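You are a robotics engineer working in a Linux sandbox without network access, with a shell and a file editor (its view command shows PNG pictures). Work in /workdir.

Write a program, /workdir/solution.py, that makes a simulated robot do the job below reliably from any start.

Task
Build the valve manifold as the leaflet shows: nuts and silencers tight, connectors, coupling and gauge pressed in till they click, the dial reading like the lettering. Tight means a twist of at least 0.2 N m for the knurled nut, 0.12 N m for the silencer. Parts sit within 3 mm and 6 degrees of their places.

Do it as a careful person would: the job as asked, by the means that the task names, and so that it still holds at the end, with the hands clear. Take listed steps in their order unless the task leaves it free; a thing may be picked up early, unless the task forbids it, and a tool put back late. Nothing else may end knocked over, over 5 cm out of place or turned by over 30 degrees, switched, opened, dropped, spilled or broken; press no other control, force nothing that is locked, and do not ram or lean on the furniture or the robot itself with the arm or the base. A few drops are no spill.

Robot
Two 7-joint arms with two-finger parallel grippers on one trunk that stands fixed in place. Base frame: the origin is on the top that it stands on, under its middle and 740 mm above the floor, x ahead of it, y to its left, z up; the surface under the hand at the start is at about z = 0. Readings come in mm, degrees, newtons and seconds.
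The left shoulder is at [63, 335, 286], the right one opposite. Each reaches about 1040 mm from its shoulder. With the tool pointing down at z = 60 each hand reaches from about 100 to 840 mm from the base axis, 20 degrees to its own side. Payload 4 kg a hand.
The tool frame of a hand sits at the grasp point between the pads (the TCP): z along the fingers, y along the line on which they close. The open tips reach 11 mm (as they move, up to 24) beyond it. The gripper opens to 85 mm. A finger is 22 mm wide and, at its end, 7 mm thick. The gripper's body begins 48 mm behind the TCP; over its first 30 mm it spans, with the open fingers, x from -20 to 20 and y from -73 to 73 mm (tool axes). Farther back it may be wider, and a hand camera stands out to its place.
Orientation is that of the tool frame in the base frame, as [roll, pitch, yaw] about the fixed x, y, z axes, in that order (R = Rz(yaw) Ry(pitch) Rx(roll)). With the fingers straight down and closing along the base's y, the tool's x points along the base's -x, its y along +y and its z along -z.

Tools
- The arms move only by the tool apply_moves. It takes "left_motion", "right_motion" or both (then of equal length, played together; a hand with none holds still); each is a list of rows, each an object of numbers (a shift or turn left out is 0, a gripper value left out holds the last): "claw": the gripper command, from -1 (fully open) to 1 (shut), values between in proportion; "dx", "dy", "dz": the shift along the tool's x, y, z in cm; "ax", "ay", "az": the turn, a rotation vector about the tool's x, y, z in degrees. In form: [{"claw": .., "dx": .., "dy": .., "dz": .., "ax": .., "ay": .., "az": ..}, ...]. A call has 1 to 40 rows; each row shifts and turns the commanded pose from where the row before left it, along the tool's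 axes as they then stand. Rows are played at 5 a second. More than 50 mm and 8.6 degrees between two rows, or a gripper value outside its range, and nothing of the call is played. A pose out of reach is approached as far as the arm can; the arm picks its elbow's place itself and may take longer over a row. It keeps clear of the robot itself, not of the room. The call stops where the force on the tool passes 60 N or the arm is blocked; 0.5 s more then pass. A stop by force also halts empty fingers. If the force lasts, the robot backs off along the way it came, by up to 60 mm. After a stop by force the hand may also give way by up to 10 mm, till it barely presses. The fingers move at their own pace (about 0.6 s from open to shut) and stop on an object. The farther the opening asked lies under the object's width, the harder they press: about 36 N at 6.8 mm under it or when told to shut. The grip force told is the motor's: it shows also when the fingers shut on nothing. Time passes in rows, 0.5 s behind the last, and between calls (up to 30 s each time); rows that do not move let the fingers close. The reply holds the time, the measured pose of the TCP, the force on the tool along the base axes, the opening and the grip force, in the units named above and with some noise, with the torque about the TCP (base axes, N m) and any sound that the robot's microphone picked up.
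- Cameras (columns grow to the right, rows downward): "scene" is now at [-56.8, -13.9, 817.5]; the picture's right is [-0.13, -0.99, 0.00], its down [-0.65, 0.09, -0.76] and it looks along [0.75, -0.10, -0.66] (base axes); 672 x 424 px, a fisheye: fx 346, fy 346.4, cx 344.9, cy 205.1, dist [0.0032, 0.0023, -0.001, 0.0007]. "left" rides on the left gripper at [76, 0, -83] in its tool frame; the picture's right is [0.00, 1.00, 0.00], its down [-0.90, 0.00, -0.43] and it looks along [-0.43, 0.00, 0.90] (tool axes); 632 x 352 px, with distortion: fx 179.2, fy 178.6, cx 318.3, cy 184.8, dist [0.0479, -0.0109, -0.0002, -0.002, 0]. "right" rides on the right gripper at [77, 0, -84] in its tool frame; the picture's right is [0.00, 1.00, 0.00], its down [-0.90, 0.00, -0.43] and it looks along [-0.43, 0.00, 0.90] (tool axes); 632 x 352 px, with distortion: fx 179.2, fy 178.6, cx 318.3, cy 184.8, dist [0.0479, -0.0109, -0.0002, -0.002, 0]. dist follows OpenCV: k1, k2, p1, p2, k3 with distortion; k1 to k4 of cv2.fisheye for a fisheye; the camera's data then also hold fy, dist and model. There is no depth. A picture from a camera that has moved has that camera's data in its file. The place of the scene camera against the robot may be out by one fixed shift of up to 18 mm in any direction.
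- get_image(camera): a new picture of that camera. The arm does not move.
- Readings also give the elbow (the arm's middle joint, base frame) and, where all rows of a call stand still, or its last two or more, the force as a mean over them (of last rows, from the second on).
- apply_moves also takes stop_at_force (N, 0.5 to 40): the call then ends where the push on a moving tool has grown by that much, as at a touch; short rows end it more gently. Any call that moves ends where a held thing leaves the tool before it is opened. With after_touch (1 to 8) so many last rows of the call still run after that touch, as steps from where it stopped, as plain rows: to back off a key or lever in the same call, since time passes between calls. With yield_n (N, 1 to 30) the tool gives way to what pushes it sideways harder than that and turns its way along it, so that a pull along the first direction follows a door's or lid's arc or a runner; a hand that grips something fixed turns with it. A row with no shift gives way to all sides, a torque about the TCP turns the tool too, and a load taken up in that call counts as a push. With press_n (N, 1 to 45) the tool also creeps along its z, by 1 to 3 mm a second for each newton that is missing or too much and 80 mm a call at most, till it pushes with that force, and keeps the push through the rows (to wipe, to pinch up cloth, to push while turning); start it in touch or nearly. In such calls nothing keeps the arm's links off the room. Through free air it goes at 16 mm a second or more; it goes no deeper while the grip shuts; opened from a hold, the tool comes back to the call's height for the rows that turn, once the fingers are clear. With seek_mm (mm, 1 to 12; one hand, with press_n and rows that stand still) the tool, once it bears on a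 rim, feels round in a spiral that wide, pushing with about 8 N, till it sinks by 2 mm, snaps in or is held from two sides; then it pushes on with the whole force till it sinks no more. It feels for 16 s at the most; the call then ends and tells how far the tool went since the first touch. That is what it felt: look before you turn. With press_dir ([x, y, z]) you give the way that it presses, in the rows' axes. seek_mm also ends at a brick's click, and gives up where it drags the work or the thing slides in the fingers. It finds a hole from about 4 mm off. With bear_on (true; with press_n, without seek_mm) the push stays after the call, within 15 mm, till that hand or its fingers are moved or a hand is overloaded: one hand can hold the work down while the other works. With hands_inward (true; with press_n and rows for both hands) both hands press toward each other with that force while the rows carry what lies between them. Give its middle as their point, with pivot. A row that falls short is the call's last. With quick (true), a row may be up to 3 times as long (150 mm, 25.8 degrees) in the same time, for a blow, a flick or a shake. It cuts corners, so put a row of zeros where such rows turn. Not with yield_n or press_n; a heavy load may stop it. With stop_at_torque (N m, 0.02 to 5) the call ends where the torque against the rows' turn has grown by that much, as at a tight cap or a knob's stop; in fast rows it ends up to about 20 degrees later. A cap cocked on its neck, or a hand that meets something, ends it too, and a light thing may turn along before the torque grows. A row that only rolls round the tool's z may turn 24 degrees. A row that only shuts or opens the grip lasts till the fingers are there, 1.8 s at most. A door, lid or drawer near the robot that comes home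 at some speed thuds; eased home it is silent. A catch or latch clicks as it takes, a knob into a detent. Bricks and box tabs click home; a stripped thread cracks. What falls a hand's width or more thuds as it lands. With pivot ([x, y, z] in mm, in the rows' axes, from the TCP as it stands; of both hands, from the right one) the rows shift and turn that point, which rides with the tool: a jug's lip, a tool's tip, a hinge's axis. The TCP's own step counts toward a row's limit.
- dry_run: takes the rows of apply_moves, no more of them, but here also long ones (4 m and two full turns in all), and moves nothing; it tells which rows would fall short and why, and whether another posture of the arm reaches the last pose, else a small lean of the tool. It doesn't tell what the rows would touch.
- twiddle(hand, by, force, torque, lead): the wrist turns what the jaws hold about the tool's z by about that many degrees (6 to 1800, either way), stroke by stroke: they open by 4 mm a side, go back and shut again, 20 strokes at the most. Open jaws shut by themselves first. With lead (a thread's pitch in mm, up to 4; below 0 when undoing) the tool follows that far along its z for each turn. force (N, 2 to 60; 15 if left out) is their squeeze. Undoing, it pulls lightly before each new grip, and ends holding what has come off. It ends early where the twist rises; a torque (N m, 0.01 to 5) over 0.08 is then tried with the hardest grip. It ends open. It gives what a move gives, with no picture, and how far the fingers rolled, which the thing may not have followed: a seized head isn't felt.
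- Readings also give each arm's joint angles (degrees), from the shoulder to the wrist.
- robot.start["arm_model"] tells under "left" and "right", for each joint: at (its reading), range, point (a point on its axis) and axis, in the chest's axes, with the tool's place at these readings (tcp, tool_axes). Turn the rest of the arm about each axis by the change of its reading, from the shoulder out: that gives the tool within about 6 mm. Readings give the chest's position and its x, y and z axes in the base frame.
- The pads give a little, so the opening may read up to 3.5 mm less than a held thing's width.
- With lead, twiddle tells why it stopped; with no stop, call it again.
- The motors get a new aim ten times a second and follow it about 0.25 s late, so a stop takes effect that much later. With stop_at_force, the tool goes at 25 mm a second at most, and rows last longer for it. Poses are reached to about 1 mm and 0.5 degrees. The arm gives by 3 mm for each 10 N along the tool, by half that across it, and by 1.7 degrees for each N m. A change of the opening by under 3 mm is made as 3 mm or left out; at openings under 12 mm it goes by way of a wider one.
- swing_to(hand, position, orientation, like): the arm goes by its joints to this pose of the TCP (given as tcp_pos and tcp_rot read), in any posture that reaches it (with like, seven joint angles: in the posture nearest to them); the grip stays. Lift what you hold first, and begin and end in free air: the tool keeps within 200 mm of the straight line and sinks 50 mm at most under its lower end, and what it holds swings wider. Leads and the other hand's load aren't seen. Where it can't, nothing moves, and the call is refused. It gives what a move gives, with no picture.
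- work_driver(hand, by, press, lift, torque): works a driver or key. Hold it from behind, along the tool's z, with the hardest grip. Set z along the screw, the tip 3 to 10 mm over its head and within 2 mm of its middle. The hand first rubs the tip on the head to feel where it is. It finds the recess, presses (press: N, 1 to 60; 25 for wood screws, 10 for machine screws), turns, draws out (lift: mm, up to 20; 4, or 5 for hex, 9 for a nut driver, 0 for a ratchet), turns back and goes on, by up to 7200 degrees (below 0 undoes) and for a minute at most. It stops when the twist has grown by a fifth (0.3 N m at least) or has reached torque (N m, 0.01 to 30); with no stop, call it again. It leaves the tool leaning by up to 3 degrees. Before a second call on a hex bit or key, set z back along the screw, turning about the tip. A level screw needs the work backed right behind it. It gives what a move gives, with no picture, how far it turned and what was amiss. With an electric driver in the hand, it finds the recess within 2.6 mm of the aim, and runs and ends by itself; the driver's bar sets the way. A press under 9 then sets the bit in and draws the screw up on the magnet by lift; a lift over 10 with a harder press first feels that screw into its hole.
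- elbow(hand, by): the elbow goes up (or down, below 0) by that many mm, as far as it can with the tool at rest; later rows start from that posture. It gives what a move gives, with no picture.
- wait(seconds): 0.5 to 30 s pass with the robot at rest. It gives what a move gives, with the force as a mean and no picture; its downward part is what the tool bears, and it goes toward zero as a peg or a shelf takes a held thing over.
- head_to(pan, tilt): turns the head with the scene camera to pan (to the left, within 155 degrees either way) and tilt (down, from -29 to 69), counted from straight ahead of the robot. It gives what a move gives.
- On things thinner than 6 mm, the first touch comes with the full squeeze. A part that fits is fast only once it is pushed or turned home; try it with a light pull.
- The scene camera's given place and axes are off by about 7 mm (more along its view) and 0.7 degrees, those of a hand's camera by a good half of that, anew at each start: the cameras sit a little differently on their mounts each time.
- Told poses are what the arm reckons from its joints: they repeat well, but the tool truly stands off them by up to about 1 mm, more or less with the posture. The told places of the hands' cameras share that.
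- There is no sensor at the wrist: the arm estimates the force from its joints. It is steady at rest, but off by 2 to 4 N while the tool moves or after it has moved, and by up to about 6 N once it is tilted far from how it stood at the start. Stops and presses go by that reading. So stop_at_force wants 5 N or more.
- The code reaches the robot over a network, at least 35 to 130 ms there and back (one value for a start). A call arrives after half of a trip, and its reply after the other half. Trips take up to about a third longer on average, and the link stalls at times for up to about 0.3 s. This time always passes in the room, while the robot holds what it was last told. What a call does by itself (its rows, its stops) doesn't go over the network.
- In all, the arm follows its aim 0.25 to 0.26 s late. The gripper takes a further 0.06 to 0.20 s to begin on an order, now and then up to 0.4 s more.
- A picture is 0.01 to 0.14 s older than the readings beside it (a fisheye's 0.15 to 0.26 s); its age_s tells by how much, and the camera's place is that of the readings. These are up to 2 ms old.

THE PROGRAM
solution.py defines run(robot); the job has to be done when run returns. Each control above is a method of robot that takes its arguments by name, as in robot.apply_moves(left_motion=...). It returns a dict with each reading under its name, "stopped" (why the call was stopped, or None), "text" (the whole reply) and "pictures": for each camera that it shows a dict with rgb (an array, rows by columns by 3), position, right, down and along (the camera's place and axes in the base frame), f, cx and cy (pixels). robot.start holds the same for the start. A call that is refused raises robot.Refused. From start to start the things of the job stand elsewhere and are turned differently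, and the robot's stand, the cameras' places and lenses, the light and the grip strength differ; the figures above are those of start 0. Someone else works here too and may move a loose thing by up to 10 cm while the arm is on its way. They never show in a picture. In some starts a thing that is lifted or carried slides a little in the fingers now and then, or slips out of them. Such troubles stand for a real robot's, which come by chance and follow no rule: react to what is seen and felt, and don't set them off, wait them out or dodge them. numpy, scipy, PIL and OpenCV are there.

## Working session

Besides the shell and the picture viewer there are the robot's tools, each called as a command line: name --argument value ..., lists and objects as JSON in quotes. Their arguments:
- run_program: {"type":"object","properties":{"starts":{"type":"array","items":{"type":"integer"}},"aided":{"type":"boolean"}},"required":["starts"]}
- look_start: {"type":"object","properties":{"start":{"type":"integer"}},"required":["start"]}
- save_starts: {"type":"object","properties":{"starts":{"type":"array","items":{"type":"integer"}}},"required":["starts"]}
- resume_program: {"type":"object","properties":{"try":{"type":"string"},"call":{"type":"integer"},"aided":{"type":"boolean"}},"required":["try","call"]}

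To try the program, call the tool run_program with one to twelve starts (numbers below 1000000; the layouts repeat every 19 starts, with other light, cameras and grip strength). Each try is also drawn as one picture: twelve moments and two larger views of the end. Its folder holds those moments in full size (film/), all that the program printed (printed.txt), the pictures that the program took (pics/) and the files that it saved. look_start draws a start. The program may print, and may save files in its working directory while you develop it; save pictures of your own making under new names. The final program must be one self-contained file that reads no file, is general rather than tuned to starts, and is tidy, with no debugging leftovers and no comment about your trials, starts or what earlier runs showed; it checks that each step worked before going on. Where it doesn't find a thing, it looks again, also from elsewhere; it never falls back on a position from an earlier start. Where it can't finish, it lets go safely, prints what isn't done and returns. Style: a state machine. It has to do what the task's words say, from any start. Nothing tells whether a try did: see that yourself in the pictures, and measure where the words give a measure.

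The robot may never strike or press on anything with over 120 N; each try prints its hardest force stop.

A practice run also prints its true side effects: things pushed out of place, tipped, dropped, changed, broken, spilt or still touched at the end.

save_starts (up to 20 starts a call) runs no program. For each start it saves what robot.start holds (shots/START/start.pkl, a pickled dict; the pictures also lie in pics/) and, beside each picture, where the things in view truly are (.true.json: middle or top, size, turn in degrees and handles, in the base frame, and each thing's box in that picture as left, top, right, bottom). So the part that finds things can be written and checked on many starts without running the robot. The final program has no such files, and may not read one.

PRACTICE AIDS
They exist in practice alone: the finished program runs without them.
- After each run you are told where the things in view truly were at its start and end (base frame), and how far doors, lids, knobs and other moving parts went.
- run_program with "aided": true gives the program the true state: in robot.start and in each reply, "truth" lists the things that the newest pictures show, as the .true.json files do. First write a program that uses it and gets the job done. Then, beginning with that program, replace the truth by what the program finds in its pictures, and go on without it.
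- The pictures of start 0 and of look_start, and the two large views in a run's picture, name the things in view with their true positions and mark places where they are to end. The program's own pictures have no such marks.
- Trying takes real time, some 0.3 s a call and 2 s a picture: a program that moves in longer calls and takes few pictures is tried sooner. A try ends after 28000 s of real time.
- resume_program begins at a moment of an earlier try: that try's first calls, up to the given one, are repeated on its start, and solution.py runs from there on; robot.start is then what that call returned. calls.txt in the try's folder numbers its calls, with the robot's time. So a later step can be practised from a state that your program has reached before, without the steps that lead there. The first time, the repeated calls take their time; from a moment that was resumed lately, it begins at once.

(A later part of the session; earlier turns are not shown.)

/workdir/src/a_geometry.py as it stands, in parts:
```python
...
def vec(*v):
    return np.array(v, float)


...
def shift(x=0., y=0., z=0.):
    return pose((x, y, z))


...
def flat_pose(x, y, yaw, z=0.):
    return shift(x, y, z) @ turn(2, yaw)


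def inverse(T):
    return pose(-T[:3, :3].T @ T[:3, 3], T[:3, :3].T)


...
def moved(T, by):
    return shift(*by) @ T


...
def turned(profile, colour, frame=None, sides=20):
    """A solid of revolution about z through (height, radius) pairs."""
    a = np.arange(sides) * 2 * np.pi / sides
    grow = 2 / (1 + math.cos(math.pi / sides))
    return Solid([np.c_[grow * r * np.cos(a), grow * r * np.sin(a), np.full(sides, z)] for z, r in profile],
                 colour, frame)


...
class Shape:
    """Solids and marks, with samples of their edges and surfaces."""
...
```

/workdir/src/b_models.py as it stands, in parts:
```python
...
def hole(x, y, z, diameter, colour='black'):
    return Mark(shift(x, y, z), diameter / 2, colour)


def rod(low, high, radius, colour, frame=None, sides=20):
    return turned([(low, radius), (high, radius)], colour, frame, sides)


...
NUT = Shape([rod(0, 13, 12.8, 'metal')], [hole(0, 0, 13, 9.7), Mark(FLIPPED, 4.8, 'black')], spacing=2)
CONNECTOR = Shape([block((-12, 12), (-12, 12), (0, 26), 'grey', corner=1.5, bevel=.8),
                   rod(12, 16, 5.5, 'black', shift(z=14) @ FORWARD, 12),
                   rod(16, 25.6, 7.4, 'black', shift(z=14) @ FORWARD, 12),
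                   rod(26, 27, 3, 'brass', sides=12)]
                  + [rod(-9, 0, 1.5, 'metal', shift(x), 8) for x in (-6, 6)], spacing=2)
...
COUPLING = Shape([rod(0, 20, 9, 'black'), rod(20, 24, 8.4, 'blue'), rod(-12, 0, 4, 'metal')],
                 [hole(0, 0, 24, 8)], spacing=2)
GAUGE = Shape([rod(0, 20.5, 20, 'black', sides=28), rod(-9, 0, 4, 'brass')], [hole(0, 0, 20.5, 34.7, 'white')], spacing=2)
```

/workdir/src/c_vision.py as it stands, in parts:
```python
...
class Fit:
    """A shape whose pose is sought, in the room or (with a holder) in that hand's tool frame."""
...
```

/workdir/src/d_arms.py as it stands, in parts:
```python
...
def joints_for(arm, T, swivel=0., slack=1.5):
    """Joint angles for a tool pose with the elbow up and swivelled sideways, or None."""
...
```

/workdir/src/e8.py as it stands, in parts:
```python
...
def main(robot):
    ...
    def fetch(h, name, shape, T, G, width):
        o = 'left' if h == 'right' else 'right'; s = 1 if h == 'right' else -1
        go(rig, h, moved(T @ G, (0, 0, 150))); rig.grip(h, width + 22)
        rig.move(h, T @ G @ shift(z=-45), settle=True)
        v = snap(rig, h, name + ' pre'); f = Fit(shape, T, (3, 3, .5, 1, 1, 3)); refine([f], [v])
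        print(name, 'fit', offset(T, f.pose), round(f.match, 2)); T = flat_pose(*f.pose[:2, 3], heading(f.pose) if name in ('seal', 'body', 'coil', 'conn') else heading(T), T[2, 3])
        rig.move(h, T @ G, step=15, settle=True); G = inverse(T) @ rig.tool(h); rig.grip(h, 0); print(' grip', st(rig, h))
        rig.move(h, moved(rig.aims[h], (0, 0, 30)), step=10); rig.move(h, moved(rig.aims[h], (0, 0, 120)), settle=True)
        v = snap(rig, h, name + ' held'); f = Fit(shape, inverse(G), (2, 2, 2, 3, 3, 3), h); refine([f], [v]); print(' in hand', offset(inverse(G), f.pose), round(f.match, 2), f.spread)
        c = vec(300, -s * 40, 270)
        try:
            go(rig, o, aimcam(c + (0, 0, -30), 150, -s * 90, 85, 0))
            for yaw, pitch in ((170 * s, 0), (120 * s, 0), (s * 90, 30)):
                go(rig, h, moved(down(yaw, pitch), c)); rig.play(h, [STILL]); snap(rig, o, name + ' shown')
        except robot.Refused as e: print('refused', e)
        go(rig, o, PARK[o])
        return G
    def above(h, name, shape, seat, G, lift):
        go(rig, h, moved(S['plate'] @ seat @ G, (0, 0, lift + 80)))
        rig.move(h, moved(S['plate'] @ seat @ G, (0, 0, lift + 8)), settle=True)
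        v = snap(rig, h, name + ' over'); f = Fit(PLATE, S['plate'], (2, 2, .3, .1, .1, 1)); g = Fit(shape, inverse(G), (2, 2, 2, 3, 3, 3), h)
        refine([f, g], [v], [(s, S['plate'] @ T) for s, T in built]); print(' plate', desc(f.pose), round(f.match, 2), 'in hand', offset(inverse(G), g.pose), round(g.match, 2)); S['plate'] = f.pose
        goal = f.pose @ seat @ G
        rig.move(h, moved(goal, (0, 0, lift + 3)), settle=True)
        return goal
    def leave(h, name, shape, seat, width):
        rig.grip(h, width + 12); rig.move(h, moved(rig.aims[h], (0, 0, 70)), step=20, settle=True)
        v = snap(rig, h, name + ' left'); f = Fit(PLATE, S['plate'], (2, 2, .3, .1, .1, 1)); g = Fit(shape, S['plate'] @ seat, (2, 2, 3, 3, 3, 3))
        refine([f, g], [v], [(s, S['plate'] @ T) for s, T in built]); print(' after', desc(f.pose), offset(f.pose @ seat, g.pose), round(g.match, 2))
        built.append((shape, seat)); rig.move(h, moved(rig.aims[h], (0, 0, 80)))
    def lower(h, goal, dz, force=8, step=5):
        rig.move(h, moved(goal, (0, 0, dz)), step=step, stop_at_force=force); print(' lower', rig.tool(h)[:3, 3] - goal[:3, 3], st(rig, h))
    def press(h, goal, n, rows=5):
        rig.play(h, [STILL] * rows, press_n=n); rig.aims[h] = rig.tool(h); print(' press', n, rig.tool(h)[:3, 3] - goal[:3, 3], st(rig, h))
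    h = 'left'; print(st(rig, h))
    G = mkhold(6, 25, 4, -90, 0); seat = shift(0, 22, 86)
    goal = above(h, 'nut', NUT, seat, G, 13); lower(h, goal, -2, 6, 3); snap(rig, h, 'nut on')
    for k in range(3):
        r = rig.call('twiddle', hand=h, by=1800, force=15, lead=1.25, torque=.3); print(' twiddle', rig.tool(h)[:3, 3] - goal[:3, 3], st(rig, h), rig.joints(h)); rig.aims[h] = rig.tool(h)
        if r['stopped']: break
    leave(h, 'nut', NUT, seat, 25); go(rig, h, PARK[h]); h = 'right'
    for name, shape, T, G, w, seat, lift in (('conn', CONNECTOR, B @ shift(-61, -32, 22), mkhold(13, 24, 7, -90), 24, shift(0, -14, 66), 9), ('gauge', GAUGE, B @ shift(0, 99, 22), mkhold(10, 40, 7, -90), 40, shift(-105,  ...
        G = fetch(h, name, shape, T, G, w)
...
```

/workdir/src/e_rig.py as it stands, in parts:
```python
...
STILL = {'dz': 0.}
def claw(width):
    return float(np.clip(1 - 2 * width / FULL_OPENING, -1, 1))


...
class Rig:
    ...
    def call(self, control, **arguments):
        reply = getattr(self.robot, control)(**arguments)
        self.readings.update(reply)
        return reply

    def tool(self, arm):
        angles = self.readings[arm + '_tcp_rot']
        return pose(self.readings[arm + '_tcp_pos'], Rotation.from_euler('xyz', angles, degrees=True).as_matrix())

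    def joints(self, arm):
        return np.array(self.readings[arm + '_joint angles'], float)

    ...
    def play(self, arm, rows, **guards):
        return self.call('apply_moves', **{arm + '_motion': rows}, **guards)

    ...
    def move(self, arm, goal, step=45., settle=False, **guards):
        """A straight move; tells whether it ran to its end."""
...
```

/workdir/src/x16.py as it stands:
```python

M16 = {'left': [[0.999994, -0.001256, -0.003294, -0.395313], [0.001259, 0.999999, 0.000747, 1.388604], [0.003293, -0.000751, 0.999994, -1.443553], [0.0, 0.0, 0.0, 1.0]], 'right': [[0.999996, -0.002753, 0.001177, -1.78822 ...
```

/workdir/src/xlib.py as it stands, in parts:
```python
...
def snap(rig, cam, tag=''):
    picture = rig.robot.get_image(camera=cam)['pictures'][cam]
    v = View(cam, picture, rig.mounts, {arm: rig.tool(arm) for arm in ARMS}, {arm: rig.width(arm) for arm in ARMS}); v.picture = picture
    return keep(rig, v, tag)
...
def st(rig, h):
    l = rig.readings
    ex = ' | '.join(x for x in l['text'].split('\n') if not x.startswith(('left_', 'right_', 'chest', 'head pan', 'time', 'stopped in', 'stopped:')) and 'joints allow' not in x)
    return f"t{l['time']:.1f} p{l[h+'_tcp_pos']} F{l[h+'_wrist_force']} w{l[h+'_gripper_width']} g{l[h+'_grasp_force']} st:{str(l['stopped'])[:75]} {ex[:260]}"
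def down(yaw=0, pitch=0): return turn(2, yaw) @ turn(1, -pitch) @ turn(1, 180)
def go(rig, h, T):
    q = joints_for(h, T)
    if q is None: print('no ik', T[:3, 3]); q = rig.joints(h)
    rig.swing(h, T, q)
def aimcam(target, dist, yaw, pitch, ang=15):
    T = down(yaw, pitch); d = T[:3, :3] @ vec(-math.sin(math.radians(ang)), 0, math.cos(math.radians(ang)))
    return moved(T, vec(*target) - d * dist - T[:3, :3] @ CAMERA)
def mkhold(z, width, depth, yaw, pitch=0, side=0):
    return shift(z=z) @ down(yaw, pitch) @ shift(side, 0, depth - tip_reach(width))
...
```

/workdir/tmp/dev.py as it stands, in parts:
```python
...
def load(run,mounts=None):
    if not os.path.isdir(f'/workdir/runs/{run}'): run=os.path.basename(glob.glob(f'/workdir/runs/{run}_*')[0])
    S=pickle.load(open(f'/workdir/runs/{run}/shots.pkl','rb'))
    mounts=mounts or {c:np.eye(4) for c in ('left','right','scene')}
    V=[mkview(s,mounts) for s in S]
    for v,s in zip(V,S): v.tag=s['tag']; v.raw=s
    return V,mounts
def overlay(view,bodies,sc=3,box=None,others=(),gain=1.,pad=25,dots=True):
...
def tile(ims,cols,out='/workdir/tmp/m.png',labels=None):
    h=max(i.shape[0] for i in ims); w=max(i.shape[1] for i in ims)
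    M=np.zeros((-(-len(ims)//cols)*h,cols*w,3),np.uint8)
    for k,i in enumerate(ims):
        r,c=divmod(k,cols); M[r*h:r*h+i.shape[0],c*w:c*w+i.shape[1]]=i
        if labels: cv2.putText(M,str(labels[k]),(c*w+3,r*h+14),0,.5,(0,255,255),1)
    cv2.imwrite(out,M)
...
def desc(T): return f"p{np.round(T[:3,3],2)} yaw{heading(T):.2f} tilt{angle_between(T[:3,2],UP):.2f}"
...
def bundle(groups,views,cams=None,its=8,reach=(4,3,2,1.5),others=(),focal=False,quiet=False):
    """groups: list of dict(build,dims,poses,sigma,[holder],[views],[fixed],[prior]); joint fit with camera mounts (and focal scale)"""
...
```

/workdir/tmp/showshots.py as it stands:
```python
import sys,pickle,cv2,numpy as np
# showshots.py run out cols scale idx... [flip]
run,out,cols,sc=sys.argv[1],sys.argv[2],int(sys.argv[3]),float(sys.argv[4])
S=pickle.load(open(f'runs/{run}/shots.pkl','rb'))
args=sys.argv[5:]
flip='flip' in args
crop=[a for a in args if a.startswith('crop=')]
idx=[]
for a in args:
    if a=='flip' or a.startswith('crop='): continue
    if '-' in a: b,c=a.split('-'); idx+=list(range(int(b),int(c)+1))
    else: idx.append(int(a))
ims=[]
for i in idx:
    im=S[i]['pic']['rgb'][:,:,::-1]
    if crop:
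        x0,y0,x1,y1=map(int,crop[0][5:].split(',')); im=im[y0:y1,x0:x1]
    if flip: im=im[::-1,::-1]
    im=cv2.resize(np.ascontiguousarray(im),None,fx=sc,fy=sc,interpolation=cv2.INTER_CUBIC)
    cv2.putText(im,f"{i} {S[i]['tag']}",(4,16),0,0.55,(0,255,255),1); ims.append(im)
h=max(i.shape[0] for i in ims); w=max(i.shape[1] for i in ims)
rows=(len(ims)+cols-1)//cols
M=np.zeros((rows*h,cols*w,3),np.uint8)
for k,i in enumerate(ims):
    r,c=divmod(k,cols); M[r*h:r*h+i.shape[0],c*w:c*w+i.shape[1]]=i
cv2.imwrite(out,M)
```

```bash
cd /workdir; head -22 runs/011_start16/printed.txt | cut -c1-420; python - <<'E'
import pickle
S=pickle.load(open('/workdir/runs/011_start16/shots.pkl','rb'))
print([(i,s['tag'],s['cam']) for i,s in enumerate(S)])
E
cat runs/011_start16/calls.txt | sed -n 86,110p
```

```text
t161.0 p[228.3, -266.5, 198.5] F[1.3, 0.2, 1.6] w24.9 g38.1 st:None taken
 plate p[235.04  35.81   0.21] yaw-106.56 tilt0.04 0.97 in hand [-0.52 -0.07  2.    1.18 -0.51 -0.06] 0.95
 lower [ 1.01 -0.99  6.72] t168.5 p[257.2, 28.5, 118.7] F[2.3, 1.4, 1.6] w24.9 g37.8 st:stopped in row 6 (left hand): the force on the tool changed by as much as w 
 twiddle [ 0.41 -0.89  4.72] t232.5 p[256.6, 28.6, 116.7] F[0.9, 1.1, 1.1] w38.1 g0.0 st:None fingers rolled: 990.0 | strokes: 6 [  9.4  49.1 -76.4 117.4  55.9  62.2 173.6]
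 twiddle [ 0.91 -0.39  3.02] t304.1 p[257.1, 29.1, 115.0] F[0.4, -0.1, 0.8] w38.1 g0.0 st:None fingers rolled: 900.0 | strokes: 6 [  9.6  50.8 -77.2 116.5  56.2  64.2 173.3]
 twiddle [ 1.41 -0.49  2.32] t350.1 p[257.6, 29.0, 114.3] F[1.1, 0.6, 0.1] w38.1 g0.0 st:the twist at the wrist rose to the torque asked for fingers rolled: 284.0 | strokes: 5 [ 21.7  32.7 -48.3 117.2  33.8  45.3  76.8]
 after p[235.25  36.14   0.07] yaw-106.47 tilt0.04 [ 0.33 -0.33  0.57  0.61  0.36 -0.04] 0.93
no ik [130. 540. 360.]
conn fit [-0.56 -0.95  0.01  0.24 -0.08 -0.69] 0.94
 grip t368.5 p[301.5, -262.5, 52.0] F[-0.9, -0.5, 2.5] w24.0 g38.1 st:None 
 in hand [-0.22 -0.29  0.43  0.06  0.6   0.41] 0.98 [0.39 0.58 0.61 0.8  1.11 0.8 ]
no ik [300.    20.12 321.55]
refused it found no way there; nothing moved
no ik [130. 540. 360.]
 plate p[236.91  36.4    0.18] yaw-106.40 tilt0.09 0.93 in hand [-0.24  0.05  0.77  0.33  0.4   0.44] 0.99
 lower [ 0.22 -0.13  8.1 ] t397.9 p[223.7, 40.1, 104.3] F[-2.3, -1.3, 2.2] w24.0 g38.2 st:stopped in row 4 (right hand): the force on the tool changed by as much as  
 press 8 [ 0.32 -0.03  7.8 ] t399.5 p[223.8, 40.2, 104.0] F[-3.3, -1.5, 7.6] w24.0 g37.9 st:None 
 press 14 [0.52 0.17 5.7 ] t401.1 p[224.0, 40.4, 101.9] F[-2.7, -2.6, 9.9] w24.0 g37.7 st:None 
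 press 20 [0.32 0.07 0.6 ] t402.6 p[223.8, 40.3, 96.8] F[-4.0, -4.5, 15.0] w24.0 g38.0 st:None heard: snap
 press 28 [0.32 0.17 0.6 ] t404.2 p[223.8, 40.4, 96.8] F[-5.4, -7.6, 28.2] w24.0 g37.7 st:None 
 after p[237.14  36.29   0.14] yaw-106.46 tilt0.10 [-0.38 -0.1   0.07  0.48 -0.33 -0.46] 0.89
gauge fit [-0.09 -0.95 -0.05  0.05  0.03  0.05] 0.45
[(0, 'nut over', 'left'), (1, 'nut on', 'left'), (2, 'nut left', 'left'), (3, 'conn pre', 'right'), (4, 'conn held', 'right'), (5, 'conn over', 'right'), (6, 'conn left', 'right'), (7, 'gauge pre', 'right'), (8, 'gauge held', 'right'), (9, 'gauge over', 'right'), (10, 'gauge left', 'right'), (11, 'coupling pre', 'right'), (12, 'coupling held', 'right'), (13, 'coupling over', 'right'), (14, 'coupling left', 'right'), (15, 'end', 'right'), (16, 'end', 'right'), (17, 'end', 'right')]
86 159.5 s apply_moves
87 160.9 s apply_moves
88 161.0 s get_image
89 164.3 s swing_to
90 165.5 s apply_moves
91 165.6 s get_image
92 166.6 s apply_moves
93 168.5 s apply_moves
94 168.6 s get_image
95 232.5 s twiddle
96 304.1 s twiddle
97 350.1 s twiddle
98 350.9 s apply_moves
99 352.5 s apply_moves
100 352.6 s get_image
101 353.6 s apply_moves
102 358.5 s swing_to
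103 362.6 s swing_to
104 363.8 s apply_moves
105 365.1 s apply_moves
106 365.2 s get_image
107 366.8 s apply_moves
108 368.5 s apply_moves
109 369.7 s apply_moves
110 371.1 s apply_moves
```

View /workdir/runs/011_start16/film.png

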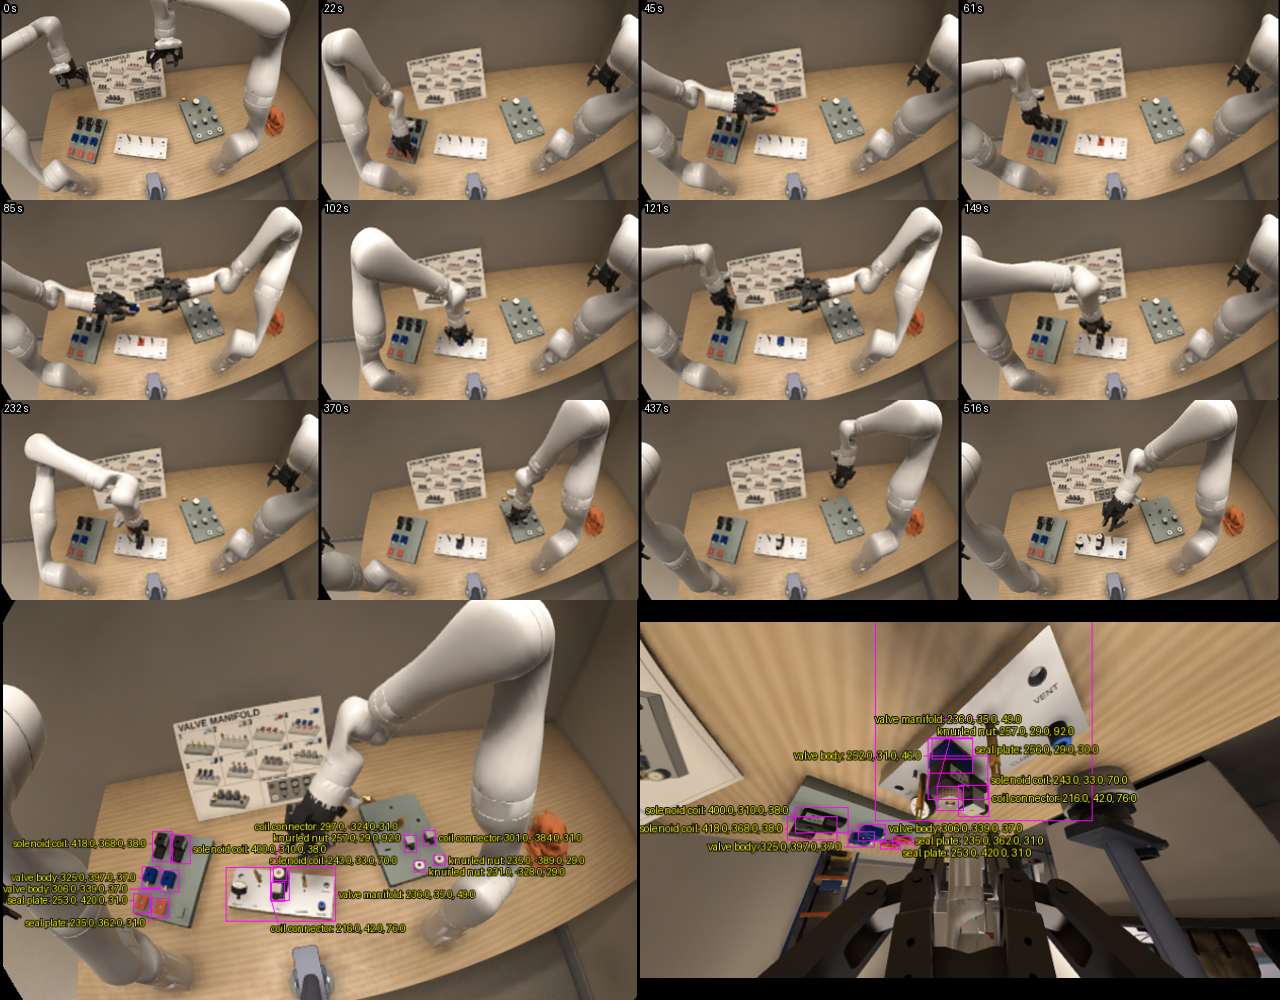

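```bash
cd /workdir; python tmp/showshots.py 011_start16 tmp/m.png 3 1.0 1 5 7 8 9 10 15 16 17
```

```text
(no output)
```

View /workdir/tmp/m.png

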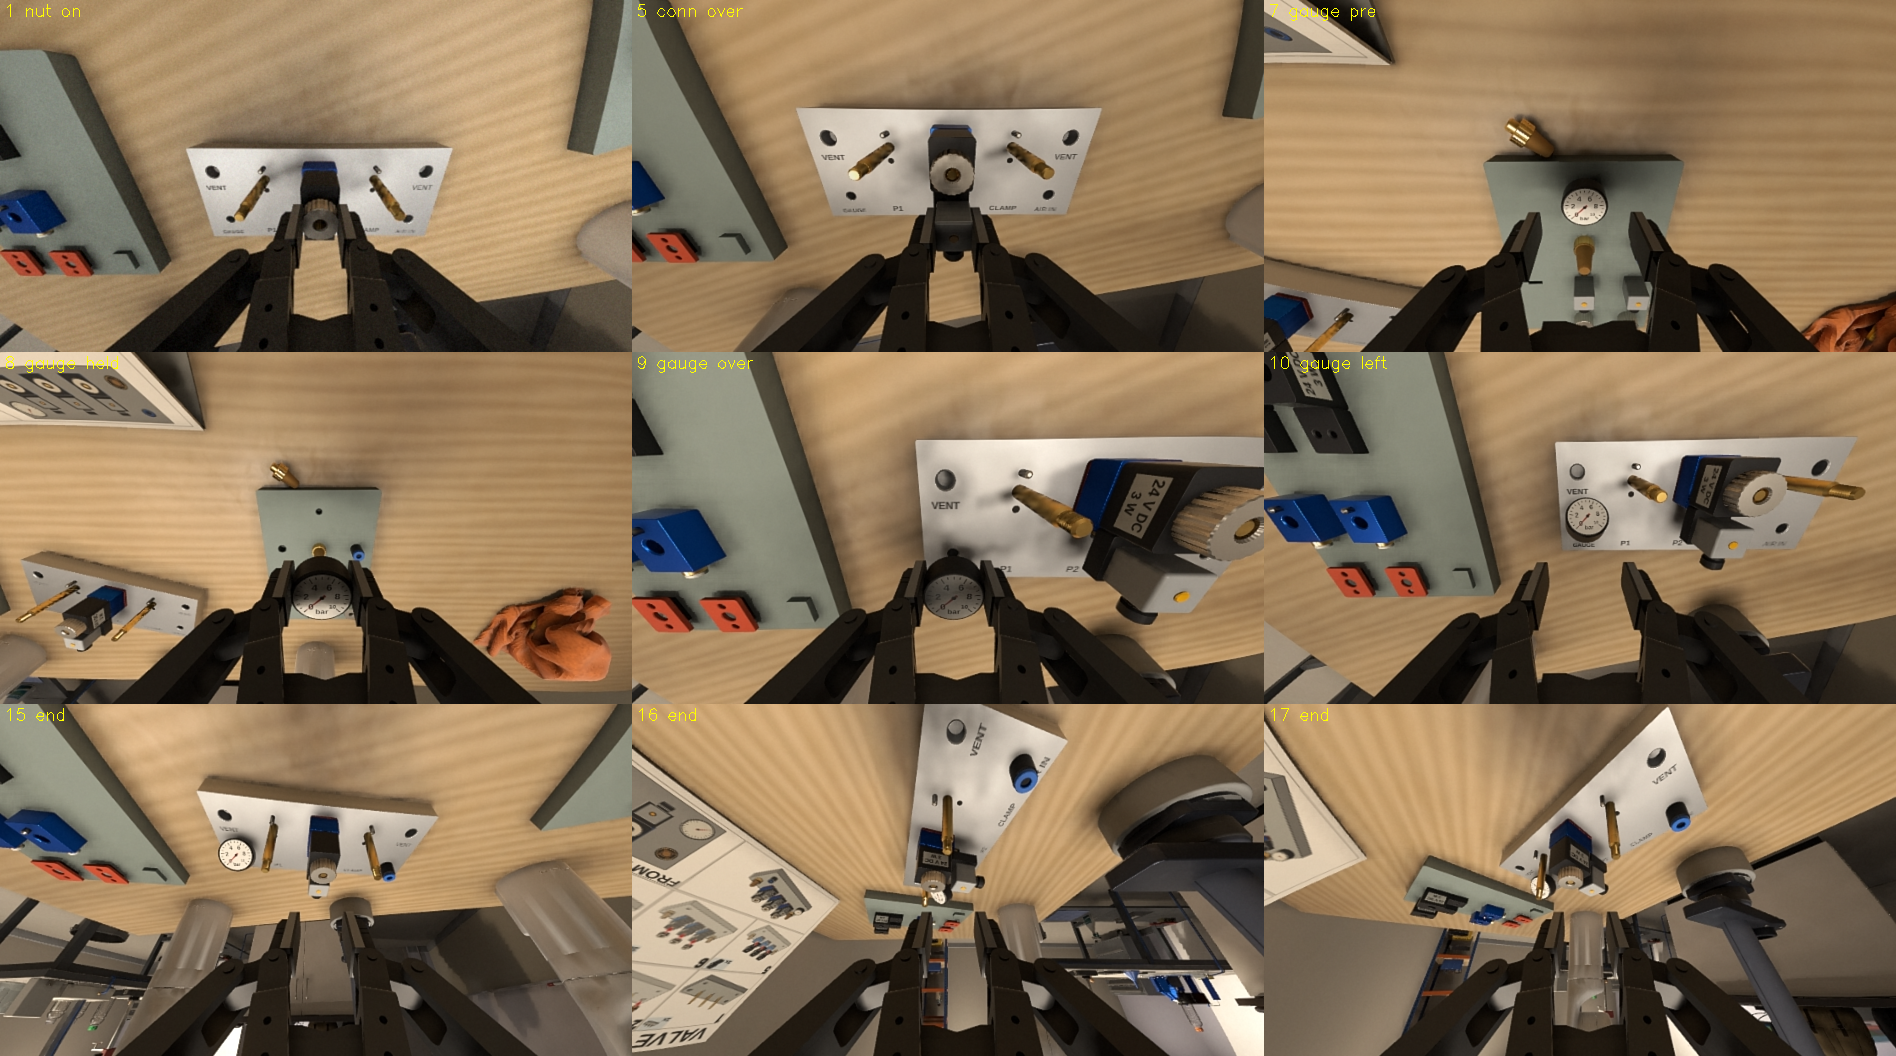

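```bash
cd /workdir; cat > tmp/c7.py <<'E'
exec(open('/workdir/tmp/dev.py').read())
M=pickle.load(open('tmp/m004.pkl','rb'))
V,_=load('004',M); W,_=load('011',M)
B=flat_pose(337.44,-323.05,-86.04)@shift(-1.8,0)
T=B@shift(0.4,100,22); P=flat_pose(237,36.2,-106.45)@shift(-105,-30,28)
ims=[overlay(v,[(GAUGE,T)],440,'auto',gain=2,pad=14) for v in V[23:30]+[W[7]]]+[overlay(v,[(GAUGE,P)],440,'auto',gain=2,pad=14) for v in [W[10],W[14],W[15],W[17]]]
tile(ims,4)
E
python tmp/c7.py
```

```text
(no output)
```

View /workdir/tmp/m.png

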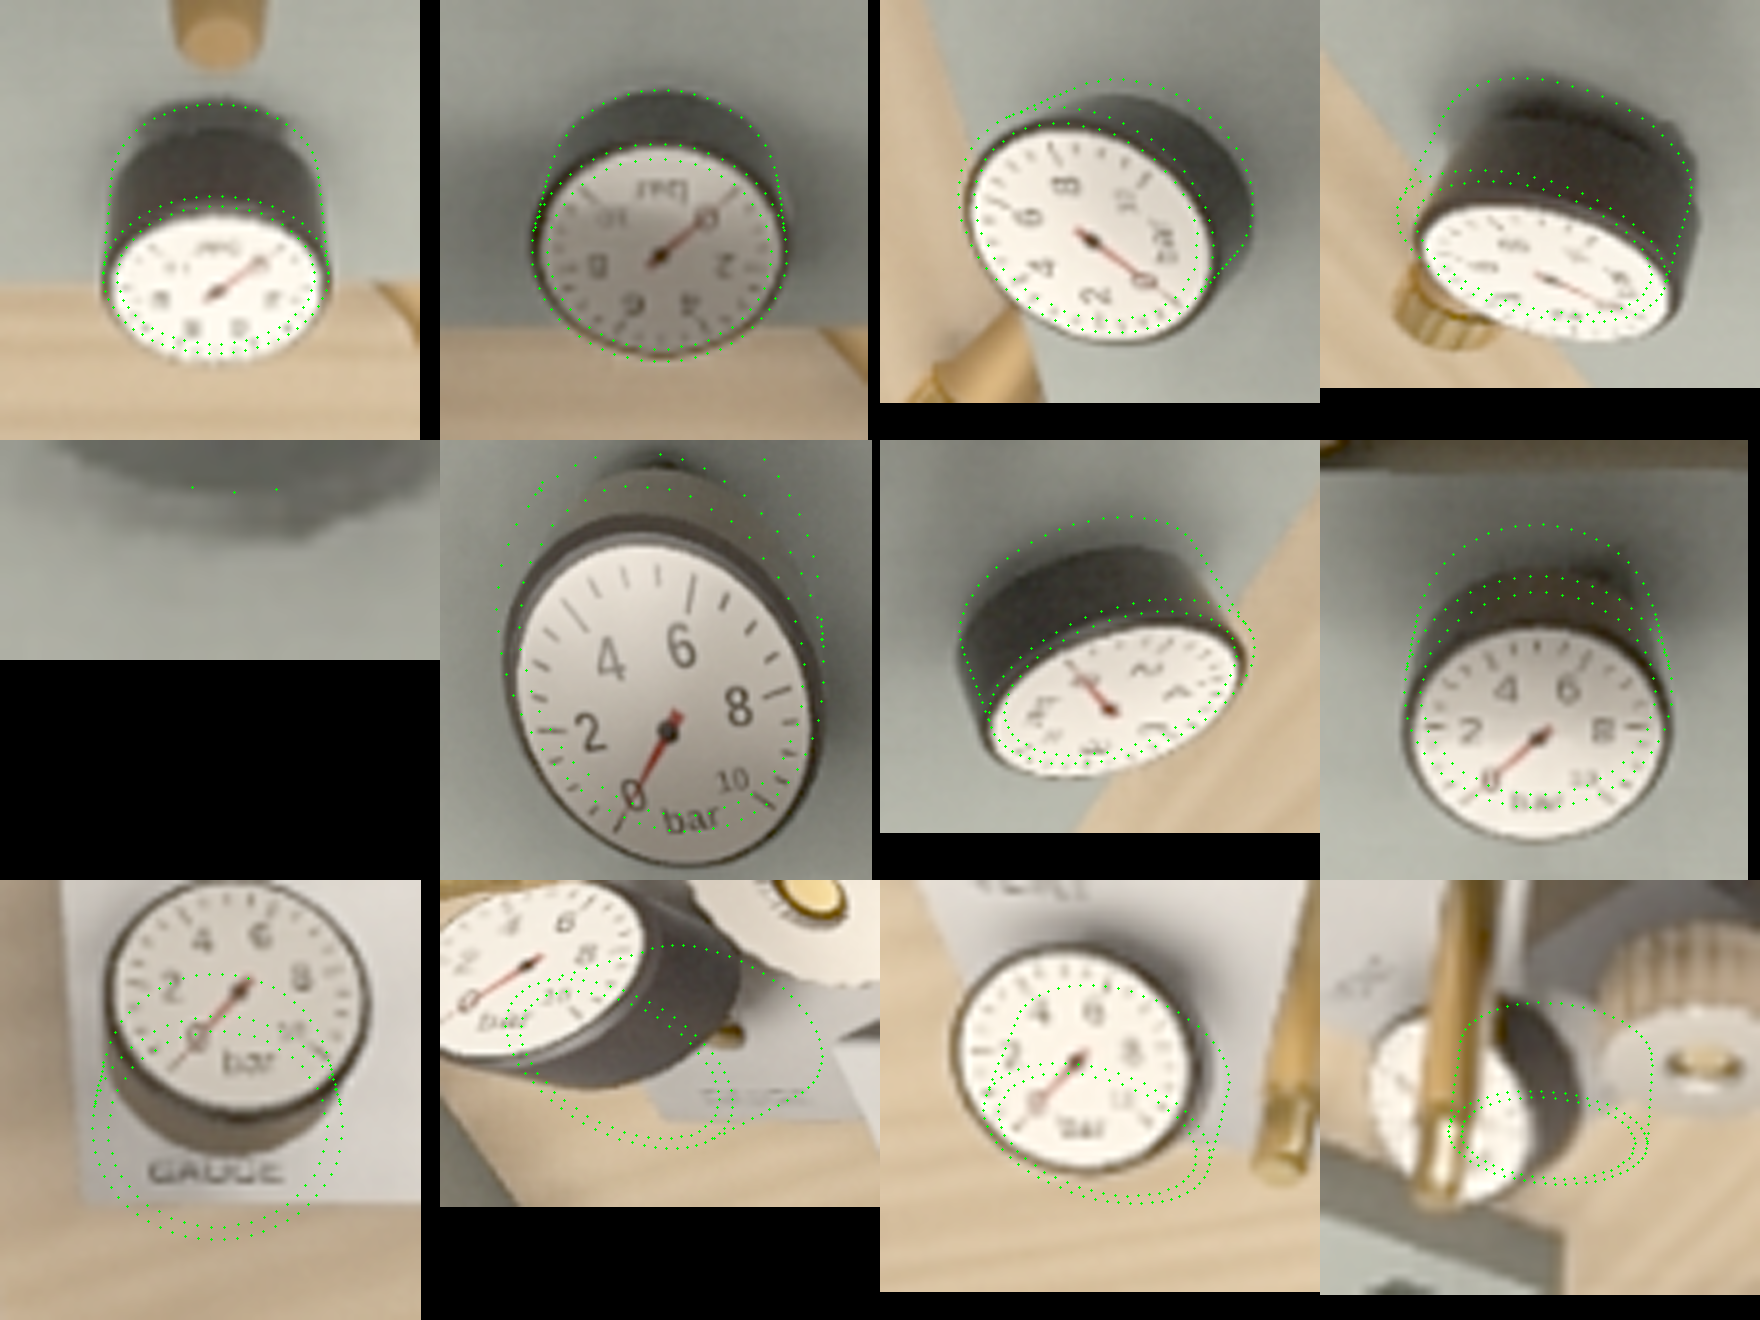

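```bash
cd /workdir; cat > tmp/c7.py <<'E'
exec(open('/workdir/tmp/dev.py').read())
M=pickle.load(open('tmp/m004.pkl','rb'))
V,_=load('004',M); W,_=load('011',M)
B=flat_pose(337.44,-323.05,-86.04)@shift(-1.8,0)
T=B@shift(0,99,22)
def gau(d): return Shape([turned([(d['h0'],d['r']),(d['h'],d['r'])],'black',sides=28)],[hole(0,0,d['h'],d['d'])],spacing=1.5)
vs=V[23:30]+[W[7]]
G=bundle([dict(build=gau,dims=dict(r=20,h0=7,h=25,d=37),poses=[T],sigma=(3,3,.01,.1,.1,1),prior=4)],vs,its=12,reach=(6,5,4,3,2,1.5))[0]
print(desc(inverse(B)@G['poses'][0]))
sh=G['shape']
f=Fit(sh,inverse(mkhold(10,40,7,-90)),(3,3,3,3,3,3),'right') if 0 else None
ims=[overlay(v,[(sh,G['poses'][0])],440,'auto',gain=2,pad=14) for v in vs]
tile(ims,4)
E
python tmp/c7.py; grep -h -o "[a-z ]*gauge[^;]*;" -r runs/00[89]*/printed.txt | head; head -c 1500 runs/008_start19/printed.txt
```

```text
 r=18.82(0.06) h0=6.59(0.23) h=25.34(0.07) d=36.07(0.09)
     p[ 434.09 -314.5    22.  ] yaw-86.05 tilt0.03
med r 0.521
p[-0.05 97.01 22.  ] yaw-0.01 tilt0.03
[] 1.6
[] 3.3
[] 5.0
t31.3 p[130.2, 540.3, 360.2] r[179.9, 0.0, -110.1] F[-1.0, -0.2, -1.5] T[-0.09, -0.12, 0.11] w85.0 g0.0 st:None t31.3 p[270.6, -259.7, 359.9] r[-179.9, 0.0, -0.1] F[-0.8, -0.4, 0.1] T[0.08, -0.12, 0.19] w85.0 g0.1 st:None [-79.3, -12.5, -5.6, 107.3, -1.1, 85.1, -175.9] [19.4, -12.6, 1.0, 107.5, 0.1, 85.0, -18.5]
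```

View /workdir/tmp/m.png

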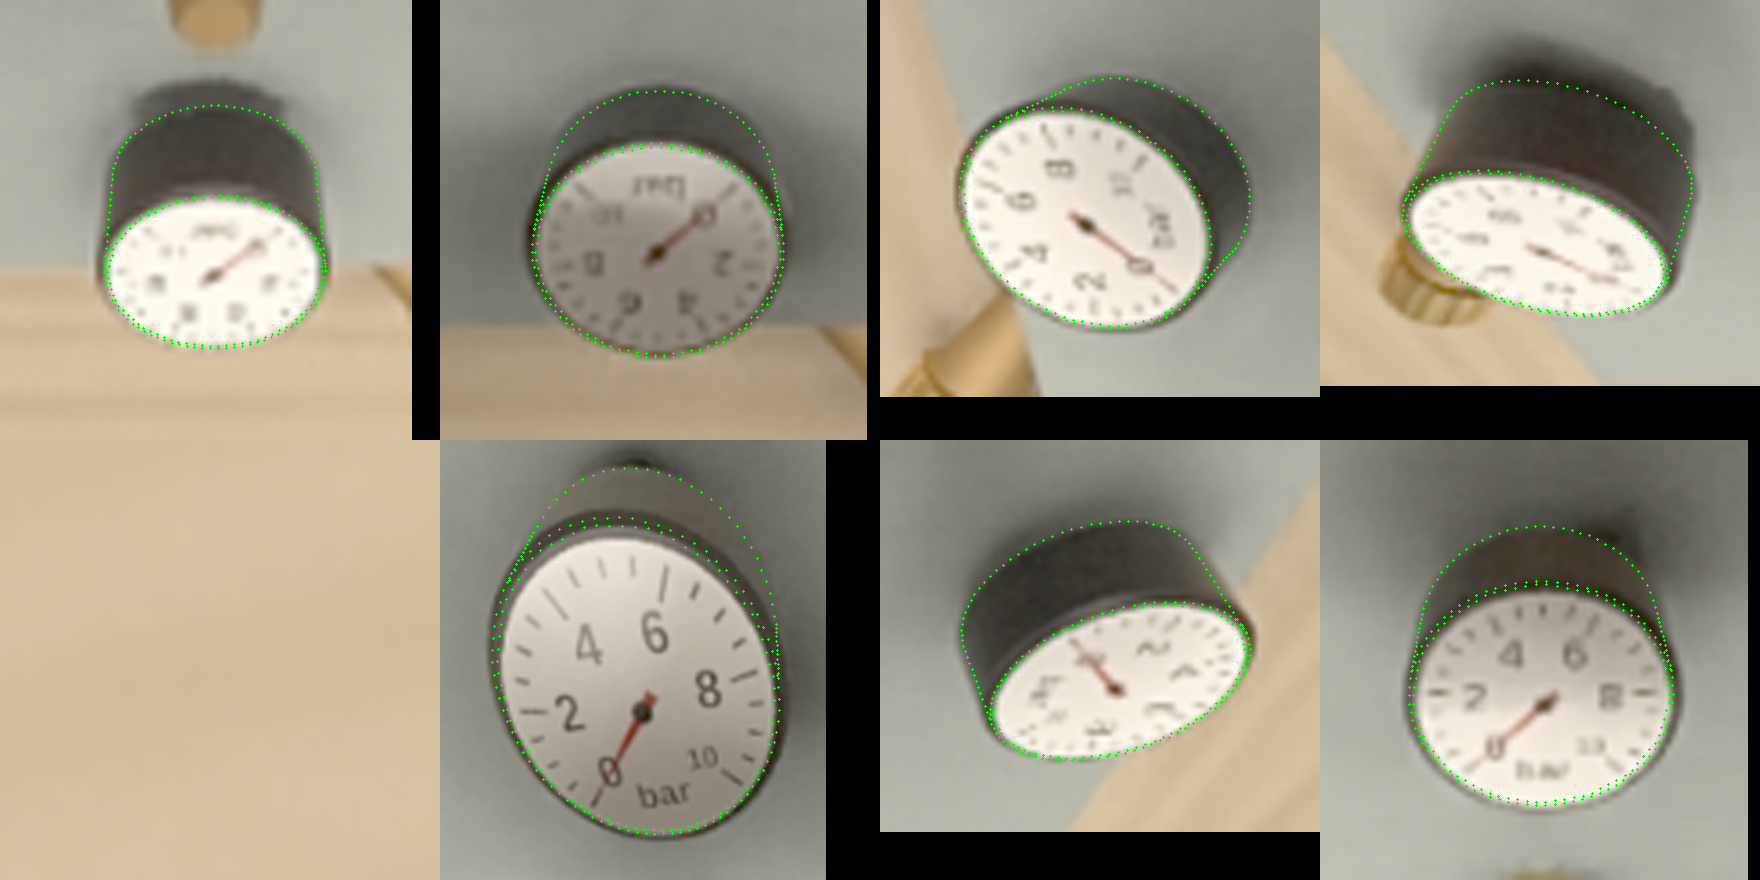

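```bash
cd /workdir; python - <<'E'
import re
s=open('src/b_models.py').read()
i=s.index('GAUGE = ')
s=s[:i]+"""GAUGE = Shape([turned([(6.5, 19.3), (24, 20), (25.5, 19.3)], 'black', sides=28), rod(0, 6.5, 7, 'brass', sides=12),
               rod(-14, 0, 4, 'brass', sides=12)], [hole(0, 0, 25.5, 36, 'white')], spacing=2)
"""
open('src/b_models.py','w').write(s)
s=open('src/e8.py').read()
i=s.index("    h = 'left'; print(st")
s=s[:i]+"""    h = 'left'; print(st(rig, h), rig.joints(h)); z0 = rig.tool(h)[2, 3]; t0 = rig.readings['time']
    def tq(): return rig.readings[h + '_wrist_torque']
    rig.play(h, [{'claw': claw(33)}] + [{'az': -24}] * 4); print('back', st(rig, h), rig.joints(h))
    for k in range(10):
        r = rig.play(h, [{'claw': claw(22)}] + [{'az': 24}] * 7 + [STILL, {'claw': claw(33)}] + [{'az': -24}] * 7 + [{'dz': .035}], stop_at_torque=.12)
        if k in (0, 1, 9) or r['stopped']: print('stroke', k, st(rig, h), tq(), rig.joints(h))
        if r['stopped']: break
    snap(rig, h, 'run down')
    for k in range(6):
        r = rig.call('twiddle', hand=h, by=150, force=15, lead=.75, torque=.3); print(' twiddle', st(rig, h), rig.joints(h)[6])
        if r['stopped']: break
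        rig.play(h, [{'az': -150 / 7}] * 7)
    rig.play(h, [{'az': -20}] * 3 + [{'claw': 1}, STILL, STILL]); a0 = rig.joints(h)[6]; out = []
    for k in range(14):
        r = rig.play(h, [{'az': 2}, STILL, STILL]); out.append((round(rig.joints(h)[6] - a0, 1), tq()[2], r['text'].split('heard:')[1][:12] if 'heard:' in r['text'] else ''))
    print(out)
    rig.play(h, [{'claw': claw(36)}]); rig.aims[h] = rig.tool(h)
    leave(h, 'nut', NUT, shift(0, 22, 86), 25); go(rig, h, moved(down(20), (130, 540, 360))); h = 'right'
    for name, shape, T, G, w, seat, lift, off in (('conn', CONNECTOR, B @ shift(-61, -32, 22), mkhold(13, 24, 7, -90), 24, shift(0, -14, 66), 9, (1.5, -1.2)), ('gauge', GAUGE, B @ shift(0, 97, 22), mkhold(16, 40, 7, -90), 40, shift(-105, -30, 28), 14, (2, 1.5)), ('coupling', COUPLING, B @ shift(61, 32, 22), mkhold(10, 18, 6, -90), 18, shift(105, -30, 28), 12, (-2, 2))):
        G = fetch(h, name, shape, T, G, w)
        goal = above(h, name, shape, seat, G, lift); rig.move(h, moved(goal, (*off, lift + 3)), settle=True); lower(h, moved(goal, (*off, 0)), -2, 6, 3)
        r = rig.play(h, [STILL] * 3, press_n=28, seek_mm=4); rig.aims[h] = rig.tool(h); print(' seek', rig.tool(h)[:3, 3] - goal[:3, 3], st(rig, h), r['stopped'], [k for k in r if k not in robot.start])
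        press(h, goal, 32)
        leave(h, name, shape, seat, w)
"""
a=s.index("        c = vec(300"); b=s.index("        return G\n")
s=s[:a]+"""        try:
            go(rig, o, aimcam(vec(300, 40, 250), 130, -80, 80, 10))
            for yaw in (170, 110):
                go(rig, h, moved(down(yaw, 0), (300, 30, 285))); rig.play(h, [STILL]); snap(rig, o, name + ' shown')
            go(rig, h, moved(down(170, 0), (300, -100, 285)))
        except robot.Refused as e: print('refused', e)
        go(rig, o, moved(down(20), (130, 540, 360)))
"""+s[b:]
open('src/e9.py','w').write(s)
E
python - <<'E'
exec(open('/workdir/tmp/dev.py').read()); exec(open('/workdir/src/xlib.py').read())
for yaw in (-60,-80,-100,-120):
  for p in (70,80,90): 
    T=aimcam(vec(300,40,250),130,yaw,p,10); print(yaw,p,T[:3,3],joints_for('left',T))
print(joints_for('left',moved(down(20), (130, 540, 360))))
E
```

```text
-60 70 [287.98  60.82 315.6 ] None
-60 80 [282.47  70.37 310.43] None
-60 90 [277.49  78.99 303.43] None
-80 70 [295.83  63.67 315.6 ] None
-80 80 [293.91  74.53 310.43] None
-80 90 [292.18  84.34 303.43] None
-100 70 [304.17  63.67 315.6 ] [ -3.9   17.6    0.   130.07 -67.72  80.31 -31.78]
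-100 80 [306.09  74.53 310.43] [ -8.5   27.47  -0.   132.39 -69.28  86.82 -19.09]
-100 90 [307.82  84.34 303.43] [-11.1   38.64   0.   133.21 -69.1   92.92  -7.6 ]
-120 70 [312.02  60.82 315.6 ] [  2.49  27.29   0.   112.05 -56.48  91.34 -35.32]
-120 80 [317.53  70.37 310.43] [ -0.61  35.14  -0.   112.61 -58.63  96.93 -27.55]
-120 90 [322.51  78.99 303.43] [ -2.34  43.58  -0.   112.49 -59.94 102.53 -20.55]
[ -71.57  -12.61    0.    107.56   -0.     85.05 -128.43]
```

```bash
cd /workdir; sed -i 's/aimcam(vec(300, 40, 250), 130, -80, 80, 10)/aimcam(vec(300, 30, 255), 190, -120, 88, 8)/; s/for yaw in (170, 110):/for yaw in (180, 130):/' src/e9.py; cat src/[a-e]_*.py src/xlib.py src/x16.py src/e9.py > solution.py; python -c "import ast;ast.parse(open('solution.py').read())"
```

```text
(no output)
```

resume_program --try "011_start16" --call 94

```text
start 16: the program ran to its end; ended at 463 s after 127 calls; force stops 0; side effects: none; picture: runs/012_start16/film.png
truly, at the start (base frame, mm): valve manifold middle [235.0, 35.0, 49.0], turned -107.0 degrees; seal plate middle [253.0, 420.0, 31.0], turned -108.0 degrees; valve body middle [325.0, 397.0, 37.0], turned -108.0 degrees; solenoid coil middle [418.0, 368.0, 38.0], turned -108.0 degrees; seal plate middle [235.0, 362.0, 31.0], turned -108.0 degrees; valve body middle [306.0, 339.0, 37.0], turned -108.0 degrees; solenoid coil middle [400.0, 310.0, 38.0], turned -108.0 degrees; seal plate middle [216.0, 304.0, 31.0], turned -108.0 degrees; valve body middle [288.0, 281.0, 37.0], turned -108.0 degrees; solenoid coil middle [381.0, 252.0, 38.0], turned -108.0 degrees; knurled nut middle [227.0, -267.0, 29.0], turned -176.0 degrees; coil connector middle [293.0, -263.0, 31.0], turned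 -86.0 degrees; knurled nut middle [231.0, -328.0, 29.0], turned -176.0 degrees; coil connector middle [297.0, -324.0, 31.0], turned -86.0 degrees; knurled nut middle [235.0, -389.0, 29.0], turned -176.0 degrees; coil connector middle [301.0, -384.0, 31.0], turned -86.0 degrees
truly, at the end (base frame, mm): valve manifold middle [235.0, 35.0, 49.0], turned -107.0 degrees; seal plate middle [253.0, 420.0, 31.0], turned -108.0 degrees; valve body middle [325.0, 397.0, 37.0], turned -108.0 degrees; solenoid coil middle [418.0, 368.0, 38.0], turned -108.0 degrees; seal plate middle [235.0, 362.0, 31.0], turned -108.0 degrees; valve body middle [306.0, 339.0, 37.0], turned -108.0 degrees; solenoid coil middle [400.0, 310.0, 38.0], turned -108.0 degrees; seal plate middle [256.0, 29.0, 30.0], turned -107.0 degrees; valve body middle [252.0, 31.0, 47.0], turned -108.0 degrees; solenoid coil middle [243.0, 33.0, 70.0], turned -107.0 degrees; knurled nut middle [256.0, 29.0, 96.0], turned 141.0 degrees; coil connector middle [216.0, 42.0, 76.0], turned -107.0 degrees; knurled nut middle [231.0, -328.0, 29.0], turned -176.0 degrees; coil connector middle [297.0, -323.0, 31.0], turned -86.0 degrees; knurled nut middle [236.0, -389.0, 29.0], turned -176.0 degrees; coil connector middle [301.0, -384.0, 31.0], turned -86.0 degrees
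11 [-0.31 -0.02 -0.05  0.8  -0.16 -0.23] 0.81
gauge fit [-0.44 -1.92 -0.04  0.45  0.17  0.03] 0.84
 grip t361.6 p[433.1, -314.6, 53.7] F[-0.4, -1.0, 1.0] w40.0 g38.2 st:None 
 in hand [-0.33 -0.35  0.23  0.49  1.47 -0.34] 0.84 [0.25 0.44 0.37 0.55 0.66 1.86]
 plate p[236.89  35.99   0.02] yaw-106.48 tilt0.09 0.93 in hand [-0.66 -0.03  0.52  0.63  0.93 -0.29] 0.8
 lower [ 0.35 -0.35 13.81] t395.6 p[239.9, 146.5, 73.7] F[-1.2, 0.0, 1.0] w40.0 g37.4 st:stopped in row 4 (right hand): the force on the tool changed by as much as  
 seek [-0.45 -0.35 -0.49] t400.7 p[237.1, 145.0, 59.4] F[-0.9, -1.8, 2.6] w40.0 g37.6 st:stopped in row 3 (right hand): it sank and bears again, or is held from two the right tool went since the first touch: [-2.6, -1.4, -14.2] | heard: snap stopped in row 3 (right hand): it sank and bears again, or is held from two sides; the commanded pose is now the measured one ['left_mean force', 'right_mean force', "right joints allow a turn about the tool's z of", 'the right tool went since the first touch', 'heard', 'stopped in row 3 (right hand)']
 press 32 [-0.45 -0.25 -0.59] t402.3 p[237.1, 145.1, 59.3] F[-4.3, -11.6, 32.4] w40.0 g37.9 st:None 
 after p[236.77  36.24  -0.01] yaw-106.50 tilt0.12 [-0.07 -0.49 -0.63  0.4   0.3  -0.25] 0.9
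coupling fit [-0.21 -1.    0.08  0.2   0.14 -0.04] 0.95
 grip t417.7 p[373.0, -380.0, 50.1] F[-0.5, -0.5, 0.9] w18.7 g38.1 st:None 
 in hand [-0.51 -0.07  0.05  0.94 -0.42  0.03] 0.84 [0.31 0.71 0.9  1.06 0.94 2.96]
 plate p[236.35  36.14   0.  ] yaw-106.43 tilt0.08 0.95 in hand [-0.21  0.    1.23  1.22 -0.55  0.12] 0.85
 lower [-0.01 -0.19 12.62] t452.1 p[175.1, -53.9, 68.6] F[-2.0, -1.2, 1.5] w18.7 g37.9 st:stopped in row 3 (right hand): the force on the tool changed by as much as  
 seek [-0.31 -0.19 -1.78] t456.7 p[176.8, -55.9, 54.2] F[-1.7, -1.1, 2.6] w18.7 g38.1 st:stopped in row 3 (right hand): it sank and bears again, or is held from two the right tool went since the first touch: [1.8, -1.9, -14.6] | heard: snap stopped in row 3 (right hand): it sank and bears again, or is held from two sides; the commanded pose is now the measured one ['left_mean force', 'right_mean force', "right joints allow a turn about the tool's z of", 'the right tool went since the first touch', 'heard', 'stopped in row 3 (right hand)']
 press 32 [-0.01 -0.29 -3.38] t458.3 p[177.1, -56.0, 52.6] F[-2.7, -5.1, 29.5] w18.7 g37.5 st:None 
 after p[236.48  36.59   0.22] yaw-106.47 tilt0.14 [-0.   -0.1   0.43  0.14 -0.15  0.09] 0.94
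```

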